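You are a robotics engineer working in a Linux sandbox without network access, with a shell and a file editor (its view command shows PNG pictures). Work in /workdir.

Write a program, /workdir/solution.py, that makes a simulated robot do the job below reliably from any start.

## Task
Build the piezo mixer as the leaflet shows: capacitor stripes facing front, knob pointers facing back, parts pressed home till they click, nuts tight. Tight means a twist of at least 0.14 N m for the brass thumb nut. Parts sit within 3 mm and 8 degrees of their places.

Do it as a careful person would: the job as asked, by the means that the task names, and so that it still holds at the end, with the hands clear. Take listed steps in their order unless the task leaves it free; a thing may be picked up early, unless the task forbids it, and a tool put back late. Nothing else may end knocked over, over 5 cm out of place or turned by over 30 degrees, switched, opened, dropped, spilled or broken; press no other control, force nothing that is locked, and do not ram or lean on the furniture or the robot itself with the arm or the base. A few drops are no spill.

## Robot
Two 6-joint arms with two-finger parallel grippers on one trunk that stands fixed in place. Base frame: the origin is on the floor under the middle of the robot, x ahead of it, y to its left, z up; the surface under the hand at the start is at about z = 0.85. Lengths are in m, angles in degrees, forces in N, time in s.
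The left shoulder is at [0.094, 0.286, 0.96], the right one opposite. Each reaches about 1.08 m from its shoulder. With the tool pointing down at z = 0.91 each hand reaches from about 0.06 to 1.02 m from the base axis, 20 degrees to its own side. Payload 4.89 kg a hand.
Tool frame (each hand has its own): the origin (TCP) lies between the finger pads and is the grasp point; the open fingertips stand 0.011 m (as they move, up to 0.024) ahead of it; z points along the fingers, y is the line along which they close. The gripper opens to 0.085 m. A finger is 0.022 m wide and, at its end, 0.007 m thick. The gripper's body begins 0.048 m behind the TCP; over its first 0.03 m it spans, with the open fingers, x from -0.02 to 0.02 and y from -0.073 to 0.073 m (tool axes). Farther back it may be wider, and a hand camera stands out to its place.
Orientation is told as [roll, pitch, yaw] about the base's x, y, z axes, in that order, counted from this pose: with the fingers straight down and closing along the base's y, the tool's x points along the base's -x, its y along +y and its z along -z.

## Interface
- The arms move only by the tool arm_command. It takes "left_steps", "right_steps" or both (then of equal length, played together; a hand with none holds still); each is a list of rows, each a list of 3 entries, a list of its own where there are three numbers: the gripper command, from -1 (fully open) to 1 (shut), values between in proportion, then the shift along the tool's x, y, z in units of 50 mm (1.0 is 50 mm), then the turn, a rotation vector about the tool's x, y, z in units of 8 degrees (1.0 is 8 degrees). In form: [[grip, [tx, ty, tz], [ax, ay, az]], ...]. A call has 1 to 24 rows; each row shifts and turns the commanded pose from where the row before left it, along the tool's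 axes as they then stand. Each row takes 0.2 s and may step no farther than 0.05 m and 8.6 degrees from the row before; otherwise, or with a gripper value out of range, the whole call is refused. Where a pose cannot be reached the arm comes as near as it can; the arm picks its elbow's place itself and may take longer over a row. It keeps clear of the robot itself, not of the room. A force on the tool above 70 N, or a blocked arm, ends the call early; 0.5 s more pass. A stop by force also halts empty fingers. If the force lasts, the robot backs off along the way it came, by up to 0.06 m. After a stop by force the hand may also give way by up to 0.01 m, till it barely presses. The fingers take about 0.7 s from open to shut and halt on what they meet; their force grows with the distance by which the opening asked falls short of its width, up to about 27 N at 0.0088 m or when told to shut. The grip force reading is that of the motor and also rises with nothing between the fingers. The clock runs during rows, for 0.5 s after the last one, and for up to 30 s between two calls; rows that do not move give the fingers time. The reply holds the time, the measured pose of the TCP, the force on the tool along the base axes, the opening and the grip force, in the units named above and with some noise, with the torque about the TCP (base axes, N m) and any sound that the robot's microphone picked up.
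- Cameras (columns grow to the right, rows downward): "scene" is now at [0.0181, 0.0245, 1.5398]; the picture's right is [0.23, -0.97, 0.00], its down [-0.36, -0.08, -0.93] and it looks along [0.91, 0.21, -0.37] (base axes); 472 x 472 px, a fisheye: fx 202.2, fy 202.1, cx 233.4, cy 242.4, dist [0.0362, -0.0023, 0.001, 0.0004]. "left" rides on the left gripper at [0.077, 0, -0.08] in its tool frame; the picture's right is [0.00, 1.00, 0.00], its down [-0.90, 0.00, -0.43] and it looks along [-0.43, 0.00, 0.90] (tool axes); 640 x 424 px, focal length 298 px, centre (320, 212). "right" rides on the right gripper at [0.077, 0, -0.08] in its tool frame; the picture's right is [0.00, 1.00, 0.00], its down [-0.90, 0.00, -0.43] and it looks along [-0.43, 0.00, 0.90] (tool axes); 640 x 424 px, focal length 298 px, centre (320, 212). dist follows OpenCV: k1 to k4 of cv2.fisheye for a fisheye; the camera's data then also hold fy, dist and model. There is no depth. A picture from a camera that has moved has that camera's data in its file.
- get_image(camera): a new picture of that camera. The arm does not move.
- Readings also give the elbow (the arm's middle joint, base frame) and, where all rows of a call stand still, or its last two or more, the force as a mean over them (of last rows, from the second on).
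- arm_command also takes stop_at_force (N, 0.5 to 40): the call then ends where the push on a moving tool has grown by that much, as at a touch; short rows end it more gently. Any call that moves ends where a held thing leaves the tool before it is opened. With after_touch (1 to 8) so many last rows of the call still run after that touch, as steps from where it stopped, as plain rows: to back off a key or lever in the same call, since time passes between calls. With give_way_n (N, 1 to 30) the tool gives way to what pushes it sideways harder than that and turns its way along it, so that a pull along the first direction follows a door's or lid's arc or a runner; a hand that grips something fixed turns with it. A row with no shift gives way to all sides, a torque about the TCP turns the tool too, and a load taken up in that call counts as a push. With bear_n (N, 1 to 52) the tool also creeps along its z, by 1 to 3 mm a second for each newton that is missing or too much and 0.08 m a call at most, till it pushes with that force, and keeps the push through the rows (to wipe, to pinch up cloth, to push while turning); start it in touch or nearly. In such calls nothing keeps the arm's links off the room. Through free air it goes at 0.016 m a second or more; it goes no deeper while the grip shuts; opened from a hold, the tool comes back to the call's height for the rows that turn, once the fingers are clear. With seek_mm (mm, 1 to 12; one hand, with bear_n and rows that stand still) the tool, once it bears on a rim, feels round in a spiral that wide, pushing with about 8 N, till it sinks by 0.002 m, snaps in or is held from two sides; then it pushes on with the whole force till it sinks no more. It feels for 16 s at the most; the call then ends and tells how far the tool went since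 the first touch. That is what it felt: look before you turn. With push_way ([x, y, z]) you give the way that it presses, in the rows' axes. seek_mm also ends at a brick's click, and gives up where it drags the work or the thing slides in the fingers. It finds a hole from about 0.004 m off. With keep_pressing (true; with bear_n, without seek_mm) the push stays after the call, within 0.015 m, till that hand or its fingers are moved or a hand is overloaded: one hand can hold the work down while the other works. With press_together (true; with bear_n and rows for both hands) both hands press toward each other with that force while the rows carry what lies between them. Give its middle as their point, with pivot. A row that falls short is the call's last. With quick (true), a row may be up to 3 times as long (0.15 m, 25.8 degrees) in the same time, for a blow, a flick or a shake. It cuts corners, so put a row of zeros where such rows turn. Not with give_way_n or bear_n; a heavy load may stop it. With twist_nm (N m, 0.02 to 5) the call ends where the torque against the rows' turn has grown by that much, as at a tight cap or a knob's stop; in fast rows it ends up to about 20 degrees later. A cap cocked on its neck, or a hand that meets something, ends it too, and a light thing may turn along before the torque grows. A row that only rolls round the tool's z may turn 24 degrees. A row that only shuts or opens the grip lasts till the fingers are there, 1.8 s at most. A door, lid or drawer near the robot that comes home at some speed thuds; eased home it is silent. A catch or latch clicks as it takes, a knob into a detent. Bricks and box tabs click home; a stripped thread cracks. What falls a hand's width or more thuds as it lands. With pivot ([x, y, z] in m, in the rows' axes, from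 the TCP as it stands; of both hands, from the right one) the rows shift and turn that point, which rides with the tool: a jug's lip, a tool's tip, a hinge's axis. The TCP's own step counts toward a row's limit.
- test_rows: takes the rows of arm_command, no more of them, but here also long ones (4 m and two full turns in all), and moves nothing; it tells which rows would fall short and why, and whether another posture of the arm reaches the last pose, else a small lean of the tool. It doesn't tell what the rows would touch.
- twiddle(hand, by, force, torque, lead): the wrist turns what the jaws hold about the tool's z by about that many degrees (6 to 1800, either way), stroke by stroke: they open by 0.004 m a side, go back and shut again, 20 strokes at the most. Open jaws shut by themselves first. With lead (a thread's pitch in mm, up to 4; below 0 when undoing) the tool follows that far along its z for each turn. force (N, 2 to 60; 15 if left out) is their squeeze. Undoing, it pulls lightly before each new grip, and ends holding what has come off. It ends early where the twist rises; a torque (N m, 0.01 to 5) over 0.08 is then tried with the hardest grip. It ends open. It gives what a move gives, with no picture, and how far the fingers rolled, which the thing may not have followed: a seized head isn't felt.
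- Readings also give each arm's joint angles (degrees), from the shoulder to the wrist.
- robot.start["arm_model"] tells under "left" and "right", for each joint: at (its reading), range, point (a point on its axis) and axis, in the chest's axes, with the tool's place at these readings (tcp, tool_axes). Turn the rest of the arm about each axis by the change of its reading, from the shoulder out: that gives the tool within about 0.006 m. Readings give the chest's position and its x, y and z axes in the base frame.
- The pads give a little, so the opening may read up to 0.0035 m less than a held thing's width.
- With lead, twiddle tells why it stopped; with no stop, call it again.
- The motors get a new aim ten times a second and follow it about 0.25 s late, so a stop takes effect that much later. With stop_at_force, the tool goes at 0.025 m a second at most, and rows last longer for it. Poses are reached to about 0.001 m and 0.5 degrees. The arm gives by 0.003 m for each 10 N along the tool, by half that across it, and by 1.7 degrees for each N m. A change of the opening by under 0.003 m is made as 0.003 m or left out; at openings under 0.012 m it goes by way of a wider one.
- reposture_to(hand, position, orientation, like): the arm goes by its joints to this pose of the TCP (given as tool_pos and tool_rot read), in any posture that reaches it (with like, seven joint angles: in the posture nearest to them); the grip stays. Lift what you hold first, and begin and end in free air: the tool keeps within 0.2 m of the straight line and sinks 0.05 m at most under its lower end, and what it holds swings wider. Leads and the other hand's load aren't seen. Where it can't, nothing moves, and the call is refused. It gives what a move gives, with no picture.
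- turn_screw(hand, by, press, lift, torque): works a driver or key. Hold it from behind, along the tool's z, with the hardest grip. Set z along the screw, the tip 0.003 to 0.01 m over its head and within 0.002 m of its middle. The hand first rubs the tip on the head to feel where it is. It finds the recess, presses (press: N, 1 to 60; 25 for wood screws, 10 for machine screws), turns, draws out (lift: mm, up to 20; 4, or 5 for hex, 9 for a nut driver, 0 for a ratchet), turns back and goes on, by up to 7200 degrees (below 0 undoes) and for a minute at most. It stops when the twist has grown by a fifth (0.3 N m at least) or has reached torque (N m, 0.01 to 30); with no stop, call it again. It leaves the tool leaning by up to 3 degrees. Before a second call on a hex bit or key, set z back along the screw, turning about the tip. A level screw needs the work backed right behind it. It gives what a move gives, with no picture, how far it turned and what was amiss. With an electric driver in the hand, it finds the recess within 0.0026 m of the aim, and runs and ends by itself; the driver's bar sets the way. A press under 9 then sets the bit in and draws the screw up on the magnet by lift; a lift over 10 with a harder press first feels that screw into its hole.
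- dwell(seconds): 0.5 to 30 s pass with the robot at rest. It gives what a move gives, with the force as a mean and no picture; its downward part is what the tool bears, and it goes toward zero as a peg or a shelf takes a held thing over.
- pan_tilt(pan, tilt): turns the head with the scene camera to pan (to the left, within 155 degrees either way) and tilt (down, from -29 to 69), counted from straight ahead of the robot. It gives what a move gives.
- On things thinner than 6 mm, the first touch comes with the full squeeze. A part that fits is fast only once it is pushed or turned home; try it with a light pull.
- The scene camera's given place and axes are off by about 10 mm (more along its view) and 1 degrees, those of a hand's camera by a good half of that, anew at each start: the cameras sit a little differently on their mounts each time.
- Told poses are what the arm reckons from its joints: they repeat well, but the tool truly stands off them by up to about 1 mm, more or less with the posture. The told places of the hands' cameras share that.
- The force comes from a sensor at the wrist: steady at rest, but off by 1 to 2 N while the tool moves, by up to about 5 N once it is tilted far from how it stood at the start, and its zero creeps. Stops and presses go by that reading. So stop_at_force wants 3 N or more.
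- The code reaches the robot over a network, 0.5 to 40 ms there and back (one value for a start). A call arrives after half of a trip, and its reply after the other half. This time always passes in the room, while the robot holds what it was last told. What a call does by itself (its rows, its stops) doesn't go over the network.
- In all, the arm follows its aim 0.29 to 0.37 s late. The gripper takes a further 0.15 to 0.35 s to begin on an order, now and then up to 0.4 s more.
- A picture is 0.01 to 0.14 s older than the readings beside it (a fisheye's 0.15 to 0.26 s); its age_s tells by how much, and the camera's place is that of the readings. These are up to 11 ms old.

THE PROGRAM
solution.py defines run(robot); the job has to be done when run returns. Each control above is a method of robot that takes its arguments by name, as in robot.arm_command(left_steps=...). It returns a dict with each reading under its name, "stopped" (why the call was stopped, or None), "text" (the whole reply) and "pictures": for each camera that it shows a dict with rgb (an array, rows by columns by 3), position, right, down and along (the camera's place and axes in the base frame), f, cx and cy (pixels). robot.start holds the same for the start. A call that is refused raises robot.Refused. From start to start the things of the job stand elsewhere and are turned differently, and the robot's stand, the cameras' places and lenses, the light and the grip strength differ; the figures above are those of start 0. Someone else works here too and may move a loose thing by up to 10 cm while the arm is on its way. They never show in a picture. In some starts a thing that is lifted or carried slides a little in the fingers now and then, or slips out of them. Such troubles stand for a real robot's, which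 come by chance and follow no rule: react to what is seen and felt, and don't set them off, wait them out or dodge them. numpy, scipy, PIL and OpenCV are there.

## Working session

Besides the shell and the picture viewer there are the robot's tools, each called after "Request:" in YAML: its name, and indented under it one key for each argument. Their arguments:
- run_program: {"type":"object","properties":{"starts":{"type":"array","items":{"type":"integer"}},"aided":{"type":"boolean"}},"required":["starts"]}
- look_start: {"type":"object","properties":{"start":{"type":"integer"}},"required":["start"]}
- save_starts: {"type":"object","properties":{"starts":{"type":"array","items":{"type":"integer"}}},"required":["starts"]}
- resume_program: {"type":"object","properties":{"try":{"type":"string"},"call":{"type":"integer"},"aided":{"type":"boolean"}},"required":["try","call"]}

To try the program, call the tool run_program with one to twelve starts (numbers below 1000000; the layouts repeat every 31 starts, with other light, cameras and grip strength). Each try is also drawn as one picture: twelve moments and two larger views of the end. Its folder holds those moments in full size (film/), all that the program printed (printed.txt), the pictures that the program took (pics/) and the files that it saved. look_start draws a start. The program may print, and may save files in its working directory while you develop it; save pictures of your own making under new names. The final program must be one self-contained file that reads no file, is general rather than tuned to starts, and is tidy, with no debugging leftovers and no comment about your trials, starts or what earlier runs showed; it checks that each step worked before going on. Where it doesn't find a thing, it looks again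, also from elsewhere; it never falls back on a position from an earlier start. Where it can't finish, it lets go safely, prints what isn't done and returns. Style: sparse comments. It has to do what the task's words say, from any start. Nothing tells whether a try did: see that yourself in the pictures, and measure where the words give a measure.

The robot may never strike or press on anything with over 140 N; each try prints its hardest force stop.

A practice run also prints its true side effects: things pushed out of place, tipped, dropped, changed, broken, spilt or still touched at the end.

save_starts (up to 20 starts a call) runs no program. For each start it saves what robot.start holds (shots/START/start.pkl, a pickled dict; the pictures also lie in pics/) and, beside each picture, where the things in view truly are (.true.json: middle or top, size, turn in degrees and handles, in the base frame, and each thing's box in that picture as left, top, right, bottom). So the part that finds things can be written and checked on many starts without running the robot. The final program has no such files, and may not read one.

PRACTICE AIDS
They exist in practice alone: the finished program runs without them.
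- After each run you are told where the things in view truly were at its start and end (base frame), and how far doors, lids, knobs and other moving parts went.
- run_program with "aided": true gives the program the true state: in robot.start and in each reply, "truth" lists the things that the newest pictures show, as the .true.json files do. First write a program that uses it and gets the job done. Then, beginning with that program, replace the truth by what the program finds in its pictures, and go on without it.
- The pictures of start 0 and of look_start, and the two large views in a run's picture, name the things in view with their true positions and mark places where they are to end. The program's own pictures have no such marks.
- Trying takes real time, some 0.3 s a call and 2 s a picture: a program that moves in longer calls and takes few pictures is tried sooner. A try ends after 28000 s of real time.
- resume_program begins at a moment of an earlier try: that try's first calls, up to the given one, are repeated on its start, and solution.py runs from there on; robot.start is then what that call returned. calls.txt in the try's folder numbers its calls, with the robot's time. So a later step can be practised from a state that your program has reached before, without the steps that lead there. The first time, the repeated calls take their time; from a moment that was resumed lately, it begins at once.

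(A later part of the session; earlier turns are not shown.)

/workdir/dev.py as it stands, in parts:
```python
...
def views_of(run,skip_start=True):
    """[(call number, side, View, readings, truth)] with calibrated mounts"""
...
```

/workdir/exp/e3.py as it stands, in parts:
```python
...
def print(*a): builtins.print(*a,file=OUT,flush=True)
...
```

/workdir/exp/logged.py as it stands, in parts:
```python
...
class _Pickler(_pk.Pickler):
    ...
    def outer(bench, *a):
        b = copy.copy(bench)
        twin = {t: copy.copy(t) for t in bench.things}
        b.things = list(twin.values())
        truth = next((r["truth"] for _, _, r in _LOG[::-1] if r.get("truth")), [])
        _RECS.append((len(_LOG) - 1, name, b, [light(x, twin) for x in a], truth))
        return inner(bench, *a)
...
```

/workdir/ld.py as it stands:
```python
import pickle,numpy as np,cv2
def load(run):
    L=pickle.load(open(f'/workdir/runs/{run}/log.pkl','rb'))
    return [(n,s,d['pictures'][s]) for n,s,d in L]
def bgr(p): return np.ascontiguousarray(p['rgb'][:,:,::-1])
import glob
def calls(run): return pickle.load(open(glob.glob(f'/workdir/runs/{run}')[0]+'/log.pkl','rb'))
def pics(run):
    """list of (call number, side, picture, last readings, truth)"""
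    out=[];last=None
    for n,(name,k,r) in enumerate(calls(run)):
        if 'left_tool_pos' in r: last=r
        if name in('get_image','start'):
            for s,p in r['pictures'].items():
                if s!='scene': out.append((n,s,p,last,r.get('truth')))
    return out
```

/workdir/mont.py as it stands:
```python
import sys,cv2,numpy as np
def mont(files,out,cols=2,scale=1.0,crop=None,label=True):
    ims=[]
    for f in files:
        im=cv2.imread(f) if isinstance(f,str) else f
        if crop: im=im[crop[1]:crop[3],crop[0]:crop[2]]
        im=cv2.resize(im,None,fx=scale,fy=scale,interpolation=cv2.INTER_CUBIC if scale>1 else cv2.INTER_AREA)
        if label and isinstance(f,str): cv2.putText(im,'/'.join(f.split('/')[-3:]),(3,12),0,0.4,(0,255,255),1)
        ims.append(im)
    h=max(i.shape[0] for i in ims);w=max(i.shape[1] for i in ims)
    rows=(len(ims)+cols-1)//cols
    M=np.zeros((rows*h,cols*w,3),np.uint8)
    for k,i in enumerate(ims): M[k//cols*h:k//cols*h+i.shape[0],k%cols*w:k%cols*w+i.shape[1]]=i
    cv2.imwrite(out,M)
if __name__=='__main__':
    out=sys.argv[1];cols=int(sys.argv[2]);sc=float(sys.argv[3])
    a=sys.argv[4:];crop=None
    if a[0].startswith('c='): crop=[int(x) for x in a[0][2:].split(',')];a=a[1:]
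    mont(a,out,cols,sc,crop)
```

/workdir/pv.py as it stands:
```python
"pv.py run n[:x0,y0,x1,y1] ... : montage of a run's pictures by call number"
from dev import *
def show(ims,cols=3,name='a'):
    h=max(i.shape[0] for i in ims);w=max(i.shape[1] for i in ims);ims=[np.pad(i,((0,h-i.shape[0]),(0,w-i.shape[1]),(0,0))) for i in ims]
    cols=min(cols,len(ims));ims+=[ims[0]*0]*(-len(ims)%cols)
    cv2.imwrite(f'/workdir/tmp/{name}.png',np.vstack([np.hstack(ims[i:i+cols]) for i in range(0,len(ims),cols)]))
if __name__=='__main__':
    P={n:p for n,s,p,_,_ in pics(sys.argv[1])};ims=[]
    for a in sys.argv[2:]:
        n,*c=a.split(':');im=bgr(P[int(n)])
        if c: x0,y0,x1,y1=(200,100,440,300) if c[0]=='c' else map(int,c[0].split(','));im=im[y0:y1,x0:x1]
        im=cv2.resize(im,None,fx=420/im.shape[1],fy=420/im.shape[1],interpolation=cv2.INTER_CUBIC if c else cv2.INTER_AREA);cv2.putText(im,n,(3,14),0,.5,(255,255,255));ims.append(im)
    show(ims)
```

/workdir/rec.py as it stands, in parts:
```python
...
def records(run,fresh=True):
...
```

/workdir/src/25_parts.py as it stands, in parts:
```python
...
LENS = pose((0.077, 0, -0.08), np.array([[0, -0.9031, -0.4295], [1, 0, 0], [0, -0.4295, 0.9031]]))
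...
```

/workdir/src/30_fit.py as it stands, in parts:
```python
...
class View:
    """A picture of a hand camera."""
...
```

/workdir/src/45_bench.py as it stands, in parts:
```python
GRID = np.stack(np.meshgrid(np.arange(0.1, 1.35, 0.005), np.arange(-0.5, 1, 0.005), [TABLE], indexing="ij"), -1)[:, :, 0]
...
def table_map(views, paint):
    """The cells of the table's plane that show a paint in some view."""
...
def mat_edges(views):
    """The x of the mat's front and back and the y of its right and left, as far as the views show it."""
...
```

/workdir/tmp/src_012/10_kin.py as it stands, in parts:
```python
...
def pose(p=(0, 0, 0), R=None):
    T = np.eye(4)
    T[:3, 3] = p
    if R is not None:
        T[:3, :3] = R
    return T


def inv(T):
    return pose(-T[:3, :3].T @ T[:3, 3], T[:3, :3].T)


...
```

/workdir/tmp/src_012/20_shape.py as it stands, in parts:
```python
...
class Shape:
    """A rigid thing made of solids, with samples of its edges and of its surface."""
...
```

View /workdir/tmp/a.png

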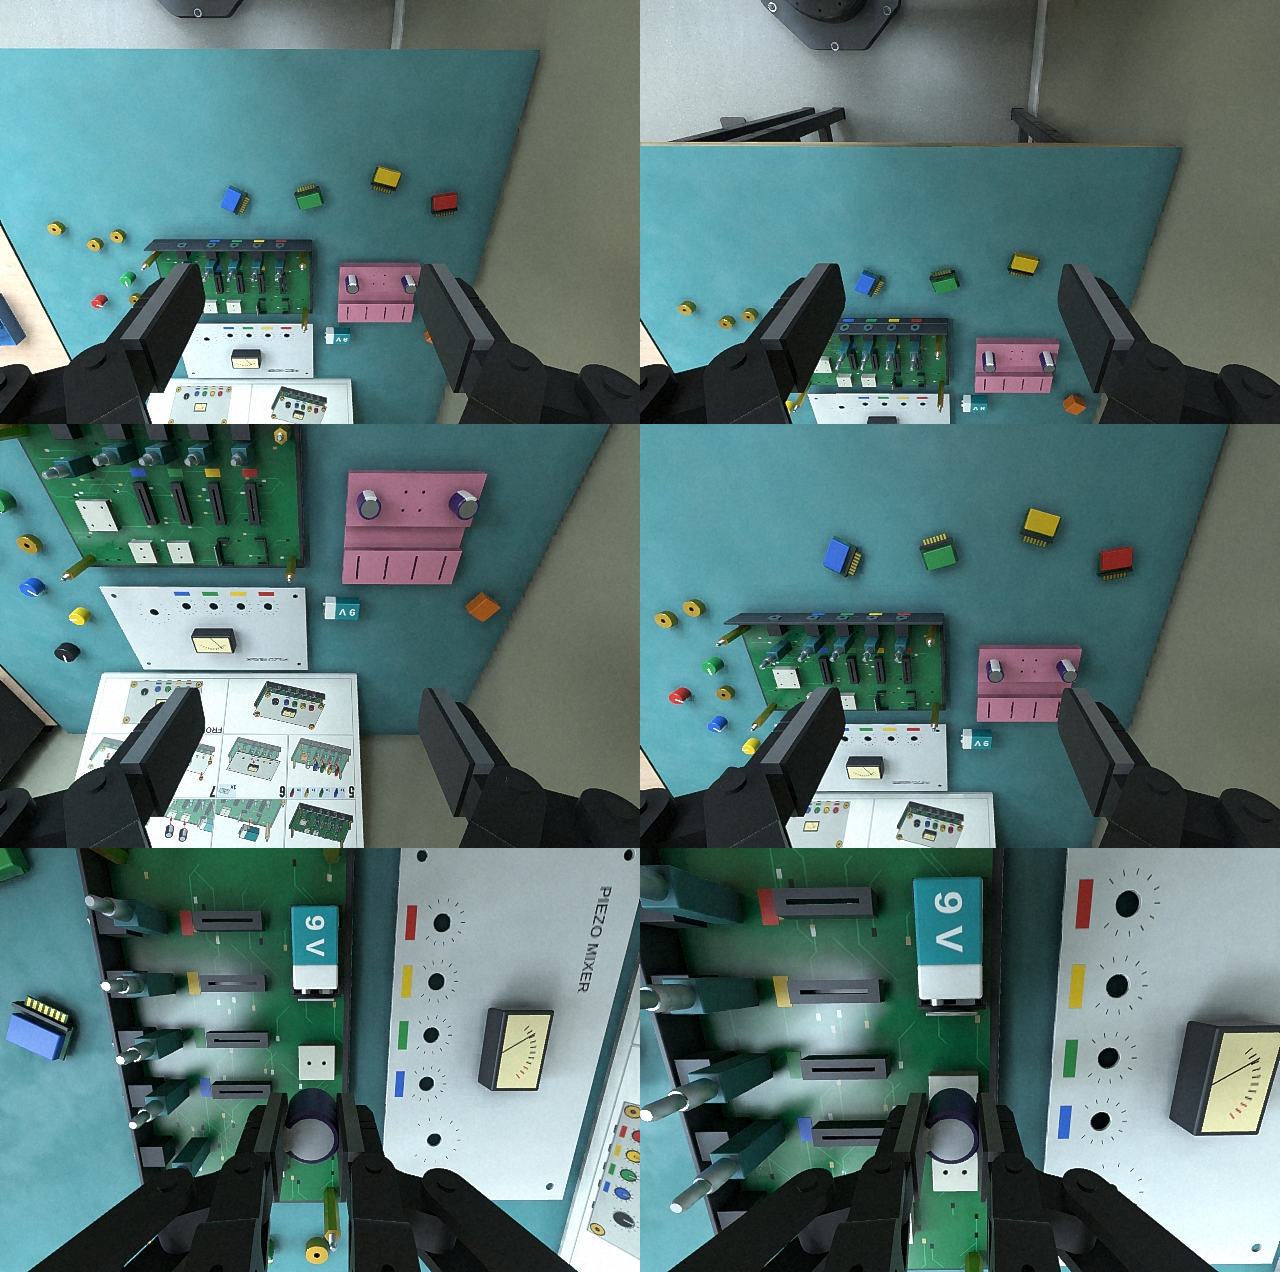

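```bash
cd /workdir && export OMP_NUM_THREADS=1 PYTHONPATH=/workdir:$PYTHONPATH && cat dev.py truth.py | head -80; python - <<'E'
from rec import *
import truth as TR
for run in sorted(glob.glob('runs/022_*')+glob.glob('runs/021_*')+glob.glob('runs/020_*')):
    r=run[5:]
    try: R=records(r)
    except Exception as e: print(r,e); continue
    b=R[0][2]
    st=int(r.split('start')[1])
    o=b.furniture[0][0].solids[0]
    C=calls(r)
    lf=[t for c in C[:16] if isinstance(c[2],dict) for t in c[2].get('truth',[]) if 'leaf' in t['name']]
    print(r,round(b.front,3),round(b.foot,3),round(b.right,3),round(b.wall,3),Shape([o]).outer[:,1].max().round(3), (lf[0]['centre'],lf[0]['size'],lf[0]['yaw']) if lf else None)
E
```

```text
import glob,sys,pickle,time
for _f in sorted(glob.glob('/workdir/src/*.py')): exec(compile(open(_f).read(),_f,'exec'))
from ld import load,bgr,calls,pics
from mont import mont
np.set_printoptions(precision=2,suppress=True,linewidth=160)
def draw(view,items,scale=3,crop=True,margin=15,gain=None):
    im=view.rgb[:,:,::-1]
    im=np.clip(im*(gain or 1),0,255).astype('u1')
    im=cv2.resize(im,None,fx=scale,fy=scale,interpolation=cv2.INTER_CUBIC);A=[]
    for shape,T in items:
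        idx=view.edge_samples(shape,T);px=view.project(apply(T,shape.edges[idx,:3]));A.append(px)
        for u,v in (px+.5)*scale-.5: cv2.circle(im,(int(round(u)),int(round(v))),0 if scale<3 else 1,(255,0,255),-1)
    A=np.concatenate(A)
    if crop and len(A):
        a=np.maximum((A.min(0)-margin)*scale,0).astype(int);b=((A.max(0)+margin)*scale).astype(int);im=im[a[1]:b[1],a[0]:b[0]]
    return im
def fitdims(views,Ts,solids,which,reach=1.5,step=1.0):
    """per solid: refit bounding extents; prints new (cx,cy,w,d,low,high)"""
    for it,r in enumerate((reach*2,reach,reach,reach*.6)):
        sh=Shape(solids,step,20);N={i:[np.eye(6)*1e7,np.zeros(6),0] for i in which}
        for v,T in zip(views,Ts):
            idx=v.edge_samples(sh,T)
            if len(idx)<5: continue
            off,w,J=v.match(sh,T,idx,r);w=w/(1+(off/(.6*r))**2)**2
            for i in which:
                m=sh.edge_of[idx]==i;s=solids[i]
                Jl=J[m,:3]@(inv(v.camera)@T@s.at)[:3,:3];P=apply(inv(s.at),sh.edges[idx[m],:3])
                lo=np.r_[s.outline.min(0),s.low];hi=np.r_[s.outline.max(0),s.high];t=(P-lo)/(hi-lo)
                if s.flat: t[:,2]=1
                K=np.c_[Jl*(1-t),Jl*t];N[i][0]+=K.T*w[m]@K;N[i][1]+=K.T@(w[m]*off[m]);N[i][2]+=w[m].sum()
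        for i in which:
            s=solids[i];d=np.linalg.solve(N[i][0],N[i][1]);lo=np.r_[s.outline.min(0),s.low];hi=np.r_[s.outline.max(0),s.high]
            l2,h2=lo+d[:3],hi+d[3:]
            if s.flat: l2[2]=h2[2]-.05*MM
            s.outline=l2[:2]+(s.outline-lo[:2])/(hi-lo)[:2]*(h2-l2)[:2];s.low,s.high=l2[2],h2[2]
    for i in which:
        s=solids[i];lo,hi=s.outline.min(0)/MM,s.outline.max(0)/MM
        print(i,s.paint,'c',((lo+hi)/2).round(1),'s',(hi-lo).round(1),'z',round(s.low/MM,1),round(s.high/MM,1),'n',int(N[i][2]))
def dbg(*a):
    if VERBOSE: print(*a)
VERBOSE=False
ERR=DIFF=lambda *a:""
class Stub:
    def __init__(s,start): s.start=start
def views_of(run,skip_start=True):
    """[(call number, side, View, readings, truth)] with calibrated mounts"""
    C=calls(run);arms={h:Arm(Stub(C[0][2]),h) for h in SIDE}
    for a in arms.values(): a.calibrate()
    out=[]
    for n,s,p,last,t in pics(run):
        if n==0 and skip_start: continue
        arms[s].read(last);v=arms[s].view(p);v.known=list(v.hands);out.append((n,s,v,last,t))
    return out
def true_pose(t,shape):
    n=t['name'];R=rot(EZ,t['yaw'])
    if 'card' in n:
        if abs(t['tilt']-90)>1: return None
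        R=R@np.array([EZ,EY,-EX]).T
    elif t['tilt']>1: return None
    return pose(np.array(t['centre'])-R@shape.middle,R)
def solids_for(n):
    w=n.split()
    return (chassis_solids() if 'chassis' in n else panel_solids() if 'panel' in n else battery_solids() if 'battery' in n else capacitor_solids() if 'capac' in n else module_solids() if 'module' in n else card_solids(w[0]) if 'card' in n else nut_solids() if 'nut' in n else knob_solids('black' if 'black' in n else w[0]) if 'knob' in n else None)
def all_truth(run):
    T={}
    for name,k,r in calls(run):
        for t in r.get('truth') or []: T.setdefault((t['name'],*np.round(np.array(t['centre'][:2])/.008)),t)
    return list(T.values())
import json,pickle
def truth(s):
    T={}
    for c in ['left','right','scene']:
        for t in json.load(open(f'/workdir/shots/{s}/pics/000_{c}.true.json'))['things']:
            T[(t['name'],tuple(t['centre']))]=t
    return list(T.values())
020_start17 0.37 0.995 -0.195 0.595 0.4 None
020_start23 0.42 1.035 -0.095 0.69 0.43 None
020_start24 0.37 0.99 -0.195 0.59 0.39 None
020_start25 0.42 1.045 -0.09 0.7 0.495 None
020_start26 0.37 0.995 -0.145 0.645 0.445 None
020_start27 0.22 0.845 -0.195 0.595 0.395 None
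020_start28 0.42 1.045 -0.2 0.595 0.39 None
020_start29 0.42 1.04 -0.195 0.595 0.375 None
020_start30 0.225 0.845 -0.19 0.595 0.395 None
020_start45 0.42 1.045 -0.205 0.595 0.39 None
020_start50 0.22 0.845 -0.095 0.695 0.495 None
020_start52 0.42 1.045 -0.2 0.59 0.395 None
021_start32 0.27 0.895 -0.045 0.74 0.54 ([0.989, 0.325, 0.983], [0.42, 0.193, 0.265], -90.0)
021_start33 [Errno 2] No such file or directory: '/workdir/runs/021_start33/recs.pkl'
021_start35 0.375 0.995 -0.095 0.695 0.495 None
021_start37 [Errno 2] No such file or directory: '/workdir/runs/021_start37/recs.pkl'
021_start39 0.37 0.995 -0.095 0.7 0.5 None
021_start41 0.42 1.04 -0.2 0.59 0.385 None
021_start43 0.42 1.04 -0.195 0.59 0.385 None
021_start44 0.37 0.99 -0.145 0.645 0.445 None
021_start45 0.42 1.045 -0.205 0.59 0.39 None
021_start54 0.42 1.04 -0.095 0.69 0.5 None
021_start58 0.225 0.84 -0.19 0.595 0.395 None
021_start59 0.42 1.04 -0.2 0.6 0.39 None
022_start63 0.27 0.89 -0.045 0.74 0.54 ([0.989, 0.325, 0.983], [0.42, 0.193, 0.265], -90.0)
022_start66 0.37 0.995 -0.095 0.69 0.495 None
022_start70 0.37 0.99 -0.095 0.69 0.42 None
022_start72 0.42 1.04 -0.195 0.59 0.375 None
022_start74 0.42 1.04 -0.19 0.595 0.38 None
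022_start76 0.42 1.04 -0.195 0.595 0.39 None
022_start79 0.37 0.995 -0.205 0.59 0.39 None
022_start85 0.42 1.04 -0.1 0.695 0.495 None
022_start89 0.225 0.84 -0.195 0.595 0.395 None
022_start90 0.42 1.045 -0.195 0.595 0.39 None
```

```bash
cd /workdir && export OMP_NUM_THREADS=1 PYTHONPATH=/workdir:$PYTHONPATH && cat > tmp/lf.py <<'E'
from rec import *
from multiprocessing import Pool
def one(run):
    r=run[5:]
    try: V=[v for n,s,v,_,_ in views_of(r,False) if n<=16 and not(n==0 and s=='right')][:7]
    except Exception as e: return f'{r} {e}'
    front,back,right,wall=mat_edges(V)
    x,y=GRID[...,0],GRID[...,1]
    paper=table_map(V,'paper')>table_map(V,'mat')
    paper&=(x>front+.2)&(y>right)&(y<wall)
    paper=cv2.morphologyEx(np.uint8(paper),cv2.MORPH_OPEN,np.ones((1,69),np.uint8))>0
    rows=np.flatnonzero(paper.any(1))
    if not len(rows): return f'{r} none'
    return f"{r} foot-front {x[rows[0],0]-front:.3f} back-foot {back-x[rows[0],0]:.3f} wall-left "+' '.join(f'{(wall-y[0,paper[k]].max())*1000:.0f}' for k in rows[:8])+'  | '+' '.join(f'{(wall-y[0,paper[k]].min())*1000:.0f}' for k in rows[:4])
if __name__=='__main__':
    runs=sorted(sum((glob.glob(f'runs/{k}_*') for k in('019','020','021','022')),[]))
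    with Pool(8) as p: print('\n'.join(p.map(one,runs)))
E
python tmp/lf.py; nproc
```

```text
Still running in the background as job /tmp/bash_jobs.1000/e2702c35dd29 (pid 3052).
```

```bash
nproc; ps aux | grep lf.py | head -12; free -g; cat /tmp/bash_jobs.1000/e2702c35dd29/stderr | tail
```

```text
2
agent     3144  0.0  0.0   4320  2676 ?        S    07:09   0:00 grep lf.py
               total        used        free      shared  buff/cache   available
Mem:               3           2           1           0           0           1
Swap:              0           0           0
```

```bash
kill -- -$(cat /tmp/bash_jobs.1000/e2702c35dd29/pid); cd /workdir; cat ld.py; cat runs/022_start70/pics/011_left.json; sed -n 1,60p src/30_fit.py; cat src/60_arm.py
```

```text
import pickle,numpy as np,cv2
def load(run):
    L=pickle.load(open(f'/workdir/runs/{run}/log.pkl','rb'))
    return [(n,s,d['pictures'][s]) for n,s,d in L]
def bgr(p): return np.ascontiguousarray(p['rgb'][:,:,::-1])
import glob
def calls(run): return pickle.load(open(glob.glob(f'/workdir/runs/{run}')[0]+'/log.pkl','rb'))
def pics(run):
    """list of (call number, side, picture, last readings, truth)"""
    out=[];last=None
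    for n,(name,k,r) in enumerate(calls(run)):
        if 'left_tool_pos' in r: last=r
        if name in('get_image','start'):
            for s,p in r['pictures'].items():
                if s!='scene': out.append((n,s,p,last,r.get('truth')))
    return out
{"position": [0.2826, 0.419, 1.2088], "right": [-0.0004, 1.0, -0.0019], "down": [0.9018, 0.0012, 0.4322], "along": [0.4322, -0.0015, -0.9018], "f": 297.8, "cx": 320.0, "cy": 212.0, "age_s": 0.032}

RANDOM = np.random.default_rng(0)


def twist_pose(twist):
    return pose(twist[:3], cv2.Rodrigues(np.array(twist[3:], float))[0])


def pose_twist(T):
    return np.r_[T[:3, 3], np.radians(rotvec(T[:3, :3]))]


def adjoint(T):
    R = T[:3, :3]
    return np.block([[R, np.cross(T[:3, 3], R.T).T], [np.zeros((3, 3)), R]])


def spread(mm, degrees):
    """The information matrix of a pose that is known to so many mm and degrees."""
    return np.diag(1 / np.r_[np.ones(3) * mm * MM, np.radians(np.ones(3) * degrees)] ** 2)


class View:
    """A picture of a hand camera."""

    def __init__(self, picture, tool, mount, tint=None):
        self.tool, self.mount = tool, mount
        self.f, self.centre = picture["f"], np.array([picture["cx"], picture["cy"]]) - 0.5
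        self.rgb = np.asarray(picture["rgb"], np.float32)
        self.size = np.array(self.rgb.shape[1::-1])
        self.tint = mat_tint(self.rgb) if tint is None else tint
        self.code = colour_codes(self.rgb, self.tint)
        self.hands, self.known = [], []
        u, v = np.meshgrid(*((np.arange(0.5, n, 2) - c) / self.f for n, c in zip(self.size, self.centre)))
        self.rays = np.float32(np.dstack([u, v, 1 + 0 * u]))

    @property
    def camera(self):
        return self.tool @ self.mount

    def pixels(self, local):
        return local[..., :2] / np.maximum(local[..., 2:], 0.01) * self.f + self.centre

    def project(self, points):
        return self.pixels(apply(inv(self.camera), points))

    def inside(self, px, margin=2):
        return ((px > margin) & (px < self.size - 1 - margin)).all(-1)

    def expect(self, known):
        """Draws known things into the view: they hide what lies behind them, and explain their own colours."""
        self.known = self.hands + known
        nearness = np.maximum(self.rays @ np.float32(self.camera[2, :3] / (TABLE - self.camera[2, 3])), 0.5)
        paint = np.full(nearness.shape, PAINT["mat"], np.uint8)
        for shape, T in self.known:
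            into = inv(self.camera) @ T
            normals = shape.all_planes[..., :3] @ into[:3, :3].T
            offsets = shape.all_planes[..., 3] + normals @ into[:3, 3]
            for solid, corners, n, d in zip(shape.solids, shape.all_corners, normals, offsets):


class Arm:
    def __init__(self, robot, side):
        self.robot, self.side = robot, side
        self.grip, self.mount, self.tint = -1.0, LENS, None
        self.load, self.held, self.width, self.clicked = None, np.eye(4), 0.0, False
        self.read(robot.start)

    def read(self, reply):
        side = self.side
        turn = Rotation.from_euler("xyz", reply[f"{side}_tool_rot"], degrees=True).as_matrix()
        self.tool = pose(reply[f"{side}_tool_pos"], turn @ DOWN)
        self.joints = np.array(reply[f"{side}_joint angles"])[[0, 1, 3, 4, 5, 6]]
        self.opening = float(np.clip(reply[f"{side}_gripper_width"], 0, 0.085))
        self.squeeze = reply[f"{side}_gripper_force"]
        self.stopped = reply["stopped"] or ""
        self.clicked |= any(sound in str(reply.get("heard")) for sound in ("snap", "click"))
        if self.load:
            self.load.pose = self.tool @ self.held

    @property
    def dropped(self):
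        return self.load and (self.opening < self.width / 4 or "left the tool" in self.stopped)

    def follow(self, tools, rest=0, **options):
        """Moves through tool poses, then stands still for so many rows; false if it was stopped."""
        steps = [inv(a) @ b for a, b in zip([self.tool, *tools], tools)] + [np.eye(4)] * rest
        rows = [[self.grip, (s[:3, 3] / 0.05).tolist(), (rotvec(s[:3, :3]) / 8).tolist()] for s in steps]
        return self.send(rows, **options)

    def send(self, rows, **options):
        for first in range(0, len(rows), 24):
            self.read(self.robot.arm_command(**{f"{self.side}_steps": rows[first:first + 24]}, **options))
            if self.dropped:
                raise Trouble(f"the {self.load.name} slipped out of the fingers")
            if self.stopped:
                return False
        return True

    def roll(self, degrees, **options):
        count = math.ceil(abs(degrees) / 23.9)
        return self.send([[self.grip, [0, 0, 0], [0, 0, degrees / count / 8]]] * count, **options)

    def swivel(self, point, degrees, step, **options):
        """Turns the tool about the vertical through a point."""
        angles = np.linspace(0, degrees, math.ceil(abs(degrees) / step) + 1)[1:]
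        return self.follow([pose(point, rot(EZ, angle)) @ pose(-point) @ self.tool for angle in angles], **options)

    def move(self, goal, step=0.03, rest=0, **options):
        return self.follow(line(self.tool, goal, step), rest, **options)

    def settle(self, goal):
        for _ in range(2):
            if gap_between(self.tool, goal)[0] > 0.5 * MM:
                self.move(goal, stop_at_force=6)

    def set_opening(self, opening):
        self.grip = float(np.clip(1 - opening / 0.0425, -1, 1))

    def jaws(self, opening):
        self.set_opening(opening)
        self.follow([], rest=1)

    def grasp(self, thing, carry):
        """Shuts the jaws, which centre the thing and lay it flat between them."""
        self.jaws(0)
        if not (carry.width / 4 if carry.loose else carry.width - 4 * MM) < self.opening < carry.width + 4 * MM:
            raise Trouble(f"the fingers didn't close on the {thing.name} as expected")
        off = inv(self.tool) @ thing.pose @ carry.grasp
        self.held = pose(off[:3, 3] * (1, 0, 1), rot(EY, rotvec(off[:3, :3])[1])) @ inv(carry.grasp)
        self.load, self.width = thing, carry.width
        thing.pose = self.tool @ self.held

    def release(self, gap=RELEASE_GAP):
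        self.load = None
        self.jaws(self.width + 2 * gap)

    def load_points(self):
        return apply(self.held, self.load.form.body) if self.load else None

    def press(self, force, rest=6, way=(), **options):
        """Pushes straight down."""
        self.follow(list(way), rest, bear_n=force, push_way=(-self.tool[2, :3]).tolist(), **options)

    def seek(self, force, mm, undo_drift):
        """Feels for a hole and presses into it. Caught pins tip a part in the fingers; going back rights it."""
        start = self.tool
        self.press(force, seek_mm=mm)
        drift = (self.tool - start)[:3, 3] * (1, 1, 0)
        if undo_drift and not self.clicked and np.linalg.norm(drift) > 1.2 * MM:
            self.press(6, 2, line(self.tool, shifted(self.tool, 0.6 * MM * unit(drift) - drift), MM))

    def tug(self):
        """Eases off and pulls up lightly, twice, as the first pull may only end the push; true if the load is fast."""
        self.press(1, rest=5)
        return not any(self.move(shifted(self.tool, 5 * MM * EZ), MM, stop_at_force=4) for _ in range(2))

    def look(self):
        return self.view(self.robot.get_image(camera=self.side)["pictures"][self.side])

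    def view(self, picture):
        view = View(picture, self.tool, self.mount, self.tint)
        view.hands, self.tint = [(finger_shape(round(self.opening / MM)), self.tool)], view.tint
        return view

    def calibrate(self):
        """Finds how the camera sits on its mount from the open fingers in the first picture."""
        tips = Shape(fingertip_solids(self.opening), 1, 20)
        view = View(self.robot.start["pictures"][self.side], self.tool, LENS, np.ones(3))
        view.mount = rough_mount(view, tips)
        seen, _ = fit_edges([view], tips, self.tool, spread(10, 0.7), (2, 1.2, 0.8))
        self.mount = inv(seen) @ view.camera


@functools.cache
def finger_shape(opening_mm):
    return Shape(finger_solids(opening_mm * MM), 50, 50)
```

```bash
cd /workdir && export OMP_NUM_THREADS=1 PYTHONPATH=/workdir:$PYTHONPATH && cat > tmp/lf.py <<'E'
from dev import *
import json
def lv(f,tint):
    p=json.load(open(f[:-4]+'.json'));p['rgb']=cv2.imread(f)[:,:,::-1]
    return View(p,pose(p['position'],np.stack([p['right'],p['down'],p['along']],1))@inv(LENS),LENS,tint)
def survey(run):
    fs=sorted(f for f in glob.glob(run+'/pics/*.png') if 'scene' not in f and '000_right' not in f)[:7]
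    V=[];t={}
    for f in fs:
        s=f[-9:];v=lv(f,t.get(s));t[s]=v.tint;V.append(v)
    return V
def one(run):
    r=run[5:];V=survey(run)
    front,back,right,wall=mat_edges(V)
    x,y=GRID[...,0],GRID[...,1]
    paper=table_map(V,'paper')>table_map(V,'mat')
    paper&=(x>front+.2)&(y>right)&(y<wall)
    paper=cv2.morphologyEx(np.uint8(paper),cv2.MORPH_OPEN,np.ones((1,69),np.uint8))>0
    rows=np.flatnonzero(paper.any(1))
    if not len(rows): return f'{r} none'
    return f"{r} {x[rows[0],0]-front:.3f} {back-x[rows[0],0]:.3f} "+' '.join(f'{(wall-y[0,paper[k]].max())*1000:.0f}' for k in rows[:8])
if __name__=='__main__':
    for run in sorted(sum((glob.glob(f'runs/{k}_*') for k in('019','020','021','022')),[])):
        try: print(one(run))
        except Exception as e: print(run,e)
E
timeout 500 python tmp/lf.py
```

```text
019_start0 0.640 0.185 210 210 210 210 295 275 205 205
019_start14 0.640 0.185 205 205 205 205 205 205 205 205
019_start15 0.630 0.185 210 210 210 205 205 205 205 200
019_start16 0.625 0.185 210 205 205 205 205 205 205 205
019_start17 0.630 0.185 215 210 210 205 205 280 200 200
019_start18 0.635 0.185 290 215 215 215 215 215 215 215
019_start19 0.640 0.180 225 225 220 220 220 220 220 220
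019_start2 0.635 0.190 250 215 215 210 210 210 205 200
019_start20 0.630 0.190 215 205 205 205 205 295 275 200
019_start21 0.640 0.185 230 230 230 230 230 230 225 225
019_start22 0.645 0.185 220 215 215 210 210 210 210 210
019_start5 0.640 0.185 220 220 220 220 215 215 215 215
020_start17 0.630 0.185 215 210 205 205 205 280 200 200
020_start23 0.625 0.180 220 210 210 205 205 285 275 195
020_start24 0.630 0.180 285 215 215 210 210 210 210 210
020_start25 0.630 0.185 220 220 220 220 220 220 215 215
020_start26 0.640 0.185 225 225 225 225 225 225 225 220
020_start27 0.635 0.180 205 205 205 205 200 200 200 200
020_start28 0.630 0.190 225 215 210 210 205 205 205 295
020_start29 0.630 0.180 205 205 205 205 200 200 200 280
020_start30 0.625 0.180 210 210 210 210 210 210 205 205
020_start45 0.630 0.190 255 215 215 215 215 215 210 210
020_start50 0.620 0.180 220 215 210 205 205 205 205 205
020_start52 0.625 0.185 210 205 205 205 205 205 205 290
021_start32 0.645 0.185 205 205 205 205 200 200 200 200
021_start33 0.625 0.180 210 210 205 205 205 205 205 205
021_start35 0.635 0.185 225 225 225 225 225 225 225 225
021_start37 0.625 0.185 210 210 210 210 205 205 205 205
021_start39 0.630 0.185 210 205 205 205 205 205 205 200
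021_start41 0.620 0.180 210 210 210 205 205 205 205 205
021_start43 0.630 0.185 215 215 215 215 215 215 210 210
021_start44 0.635 0.175 215 210 210 210 210 290 290 290
021_start45 0.630 0.185 220 215 215 215 215 215 210 210
021_start54 0.635 0.190 205 205 200 200 200 200 200 200
021_start58 0.630 0.185 210 210 210 210 210 210 210 205
021_start59 0.640 0.185 230 230 230 230 230 225 225 220
022_start63 0.640 0.185 200 200 200 200 200 270 195 195
022_start66 0.640 0.180 215 210 210 205 205 205 295 285
022_start70 0.625 0.180 210 210 205 205 205 205 205 205
022_start72 0.620 0.180 205 205 200 200 200 200 200 270
022_start74 0.640 0.180 215 215 215 215 215 210 210 205
022_start76 0.635 0.180 220 220 220 220 220 220 220 285
022_start79 0.645 0.175 215 215 210 210 210 210 210 210
022_start85 0.645 0.185 220 215 215 215 215 215 215 215
022_start89 0.625 0.180 260 205 205 205 205 205 205 205
022_start90 0.635 0.185 235 235 235 235 235 225 225 225
```

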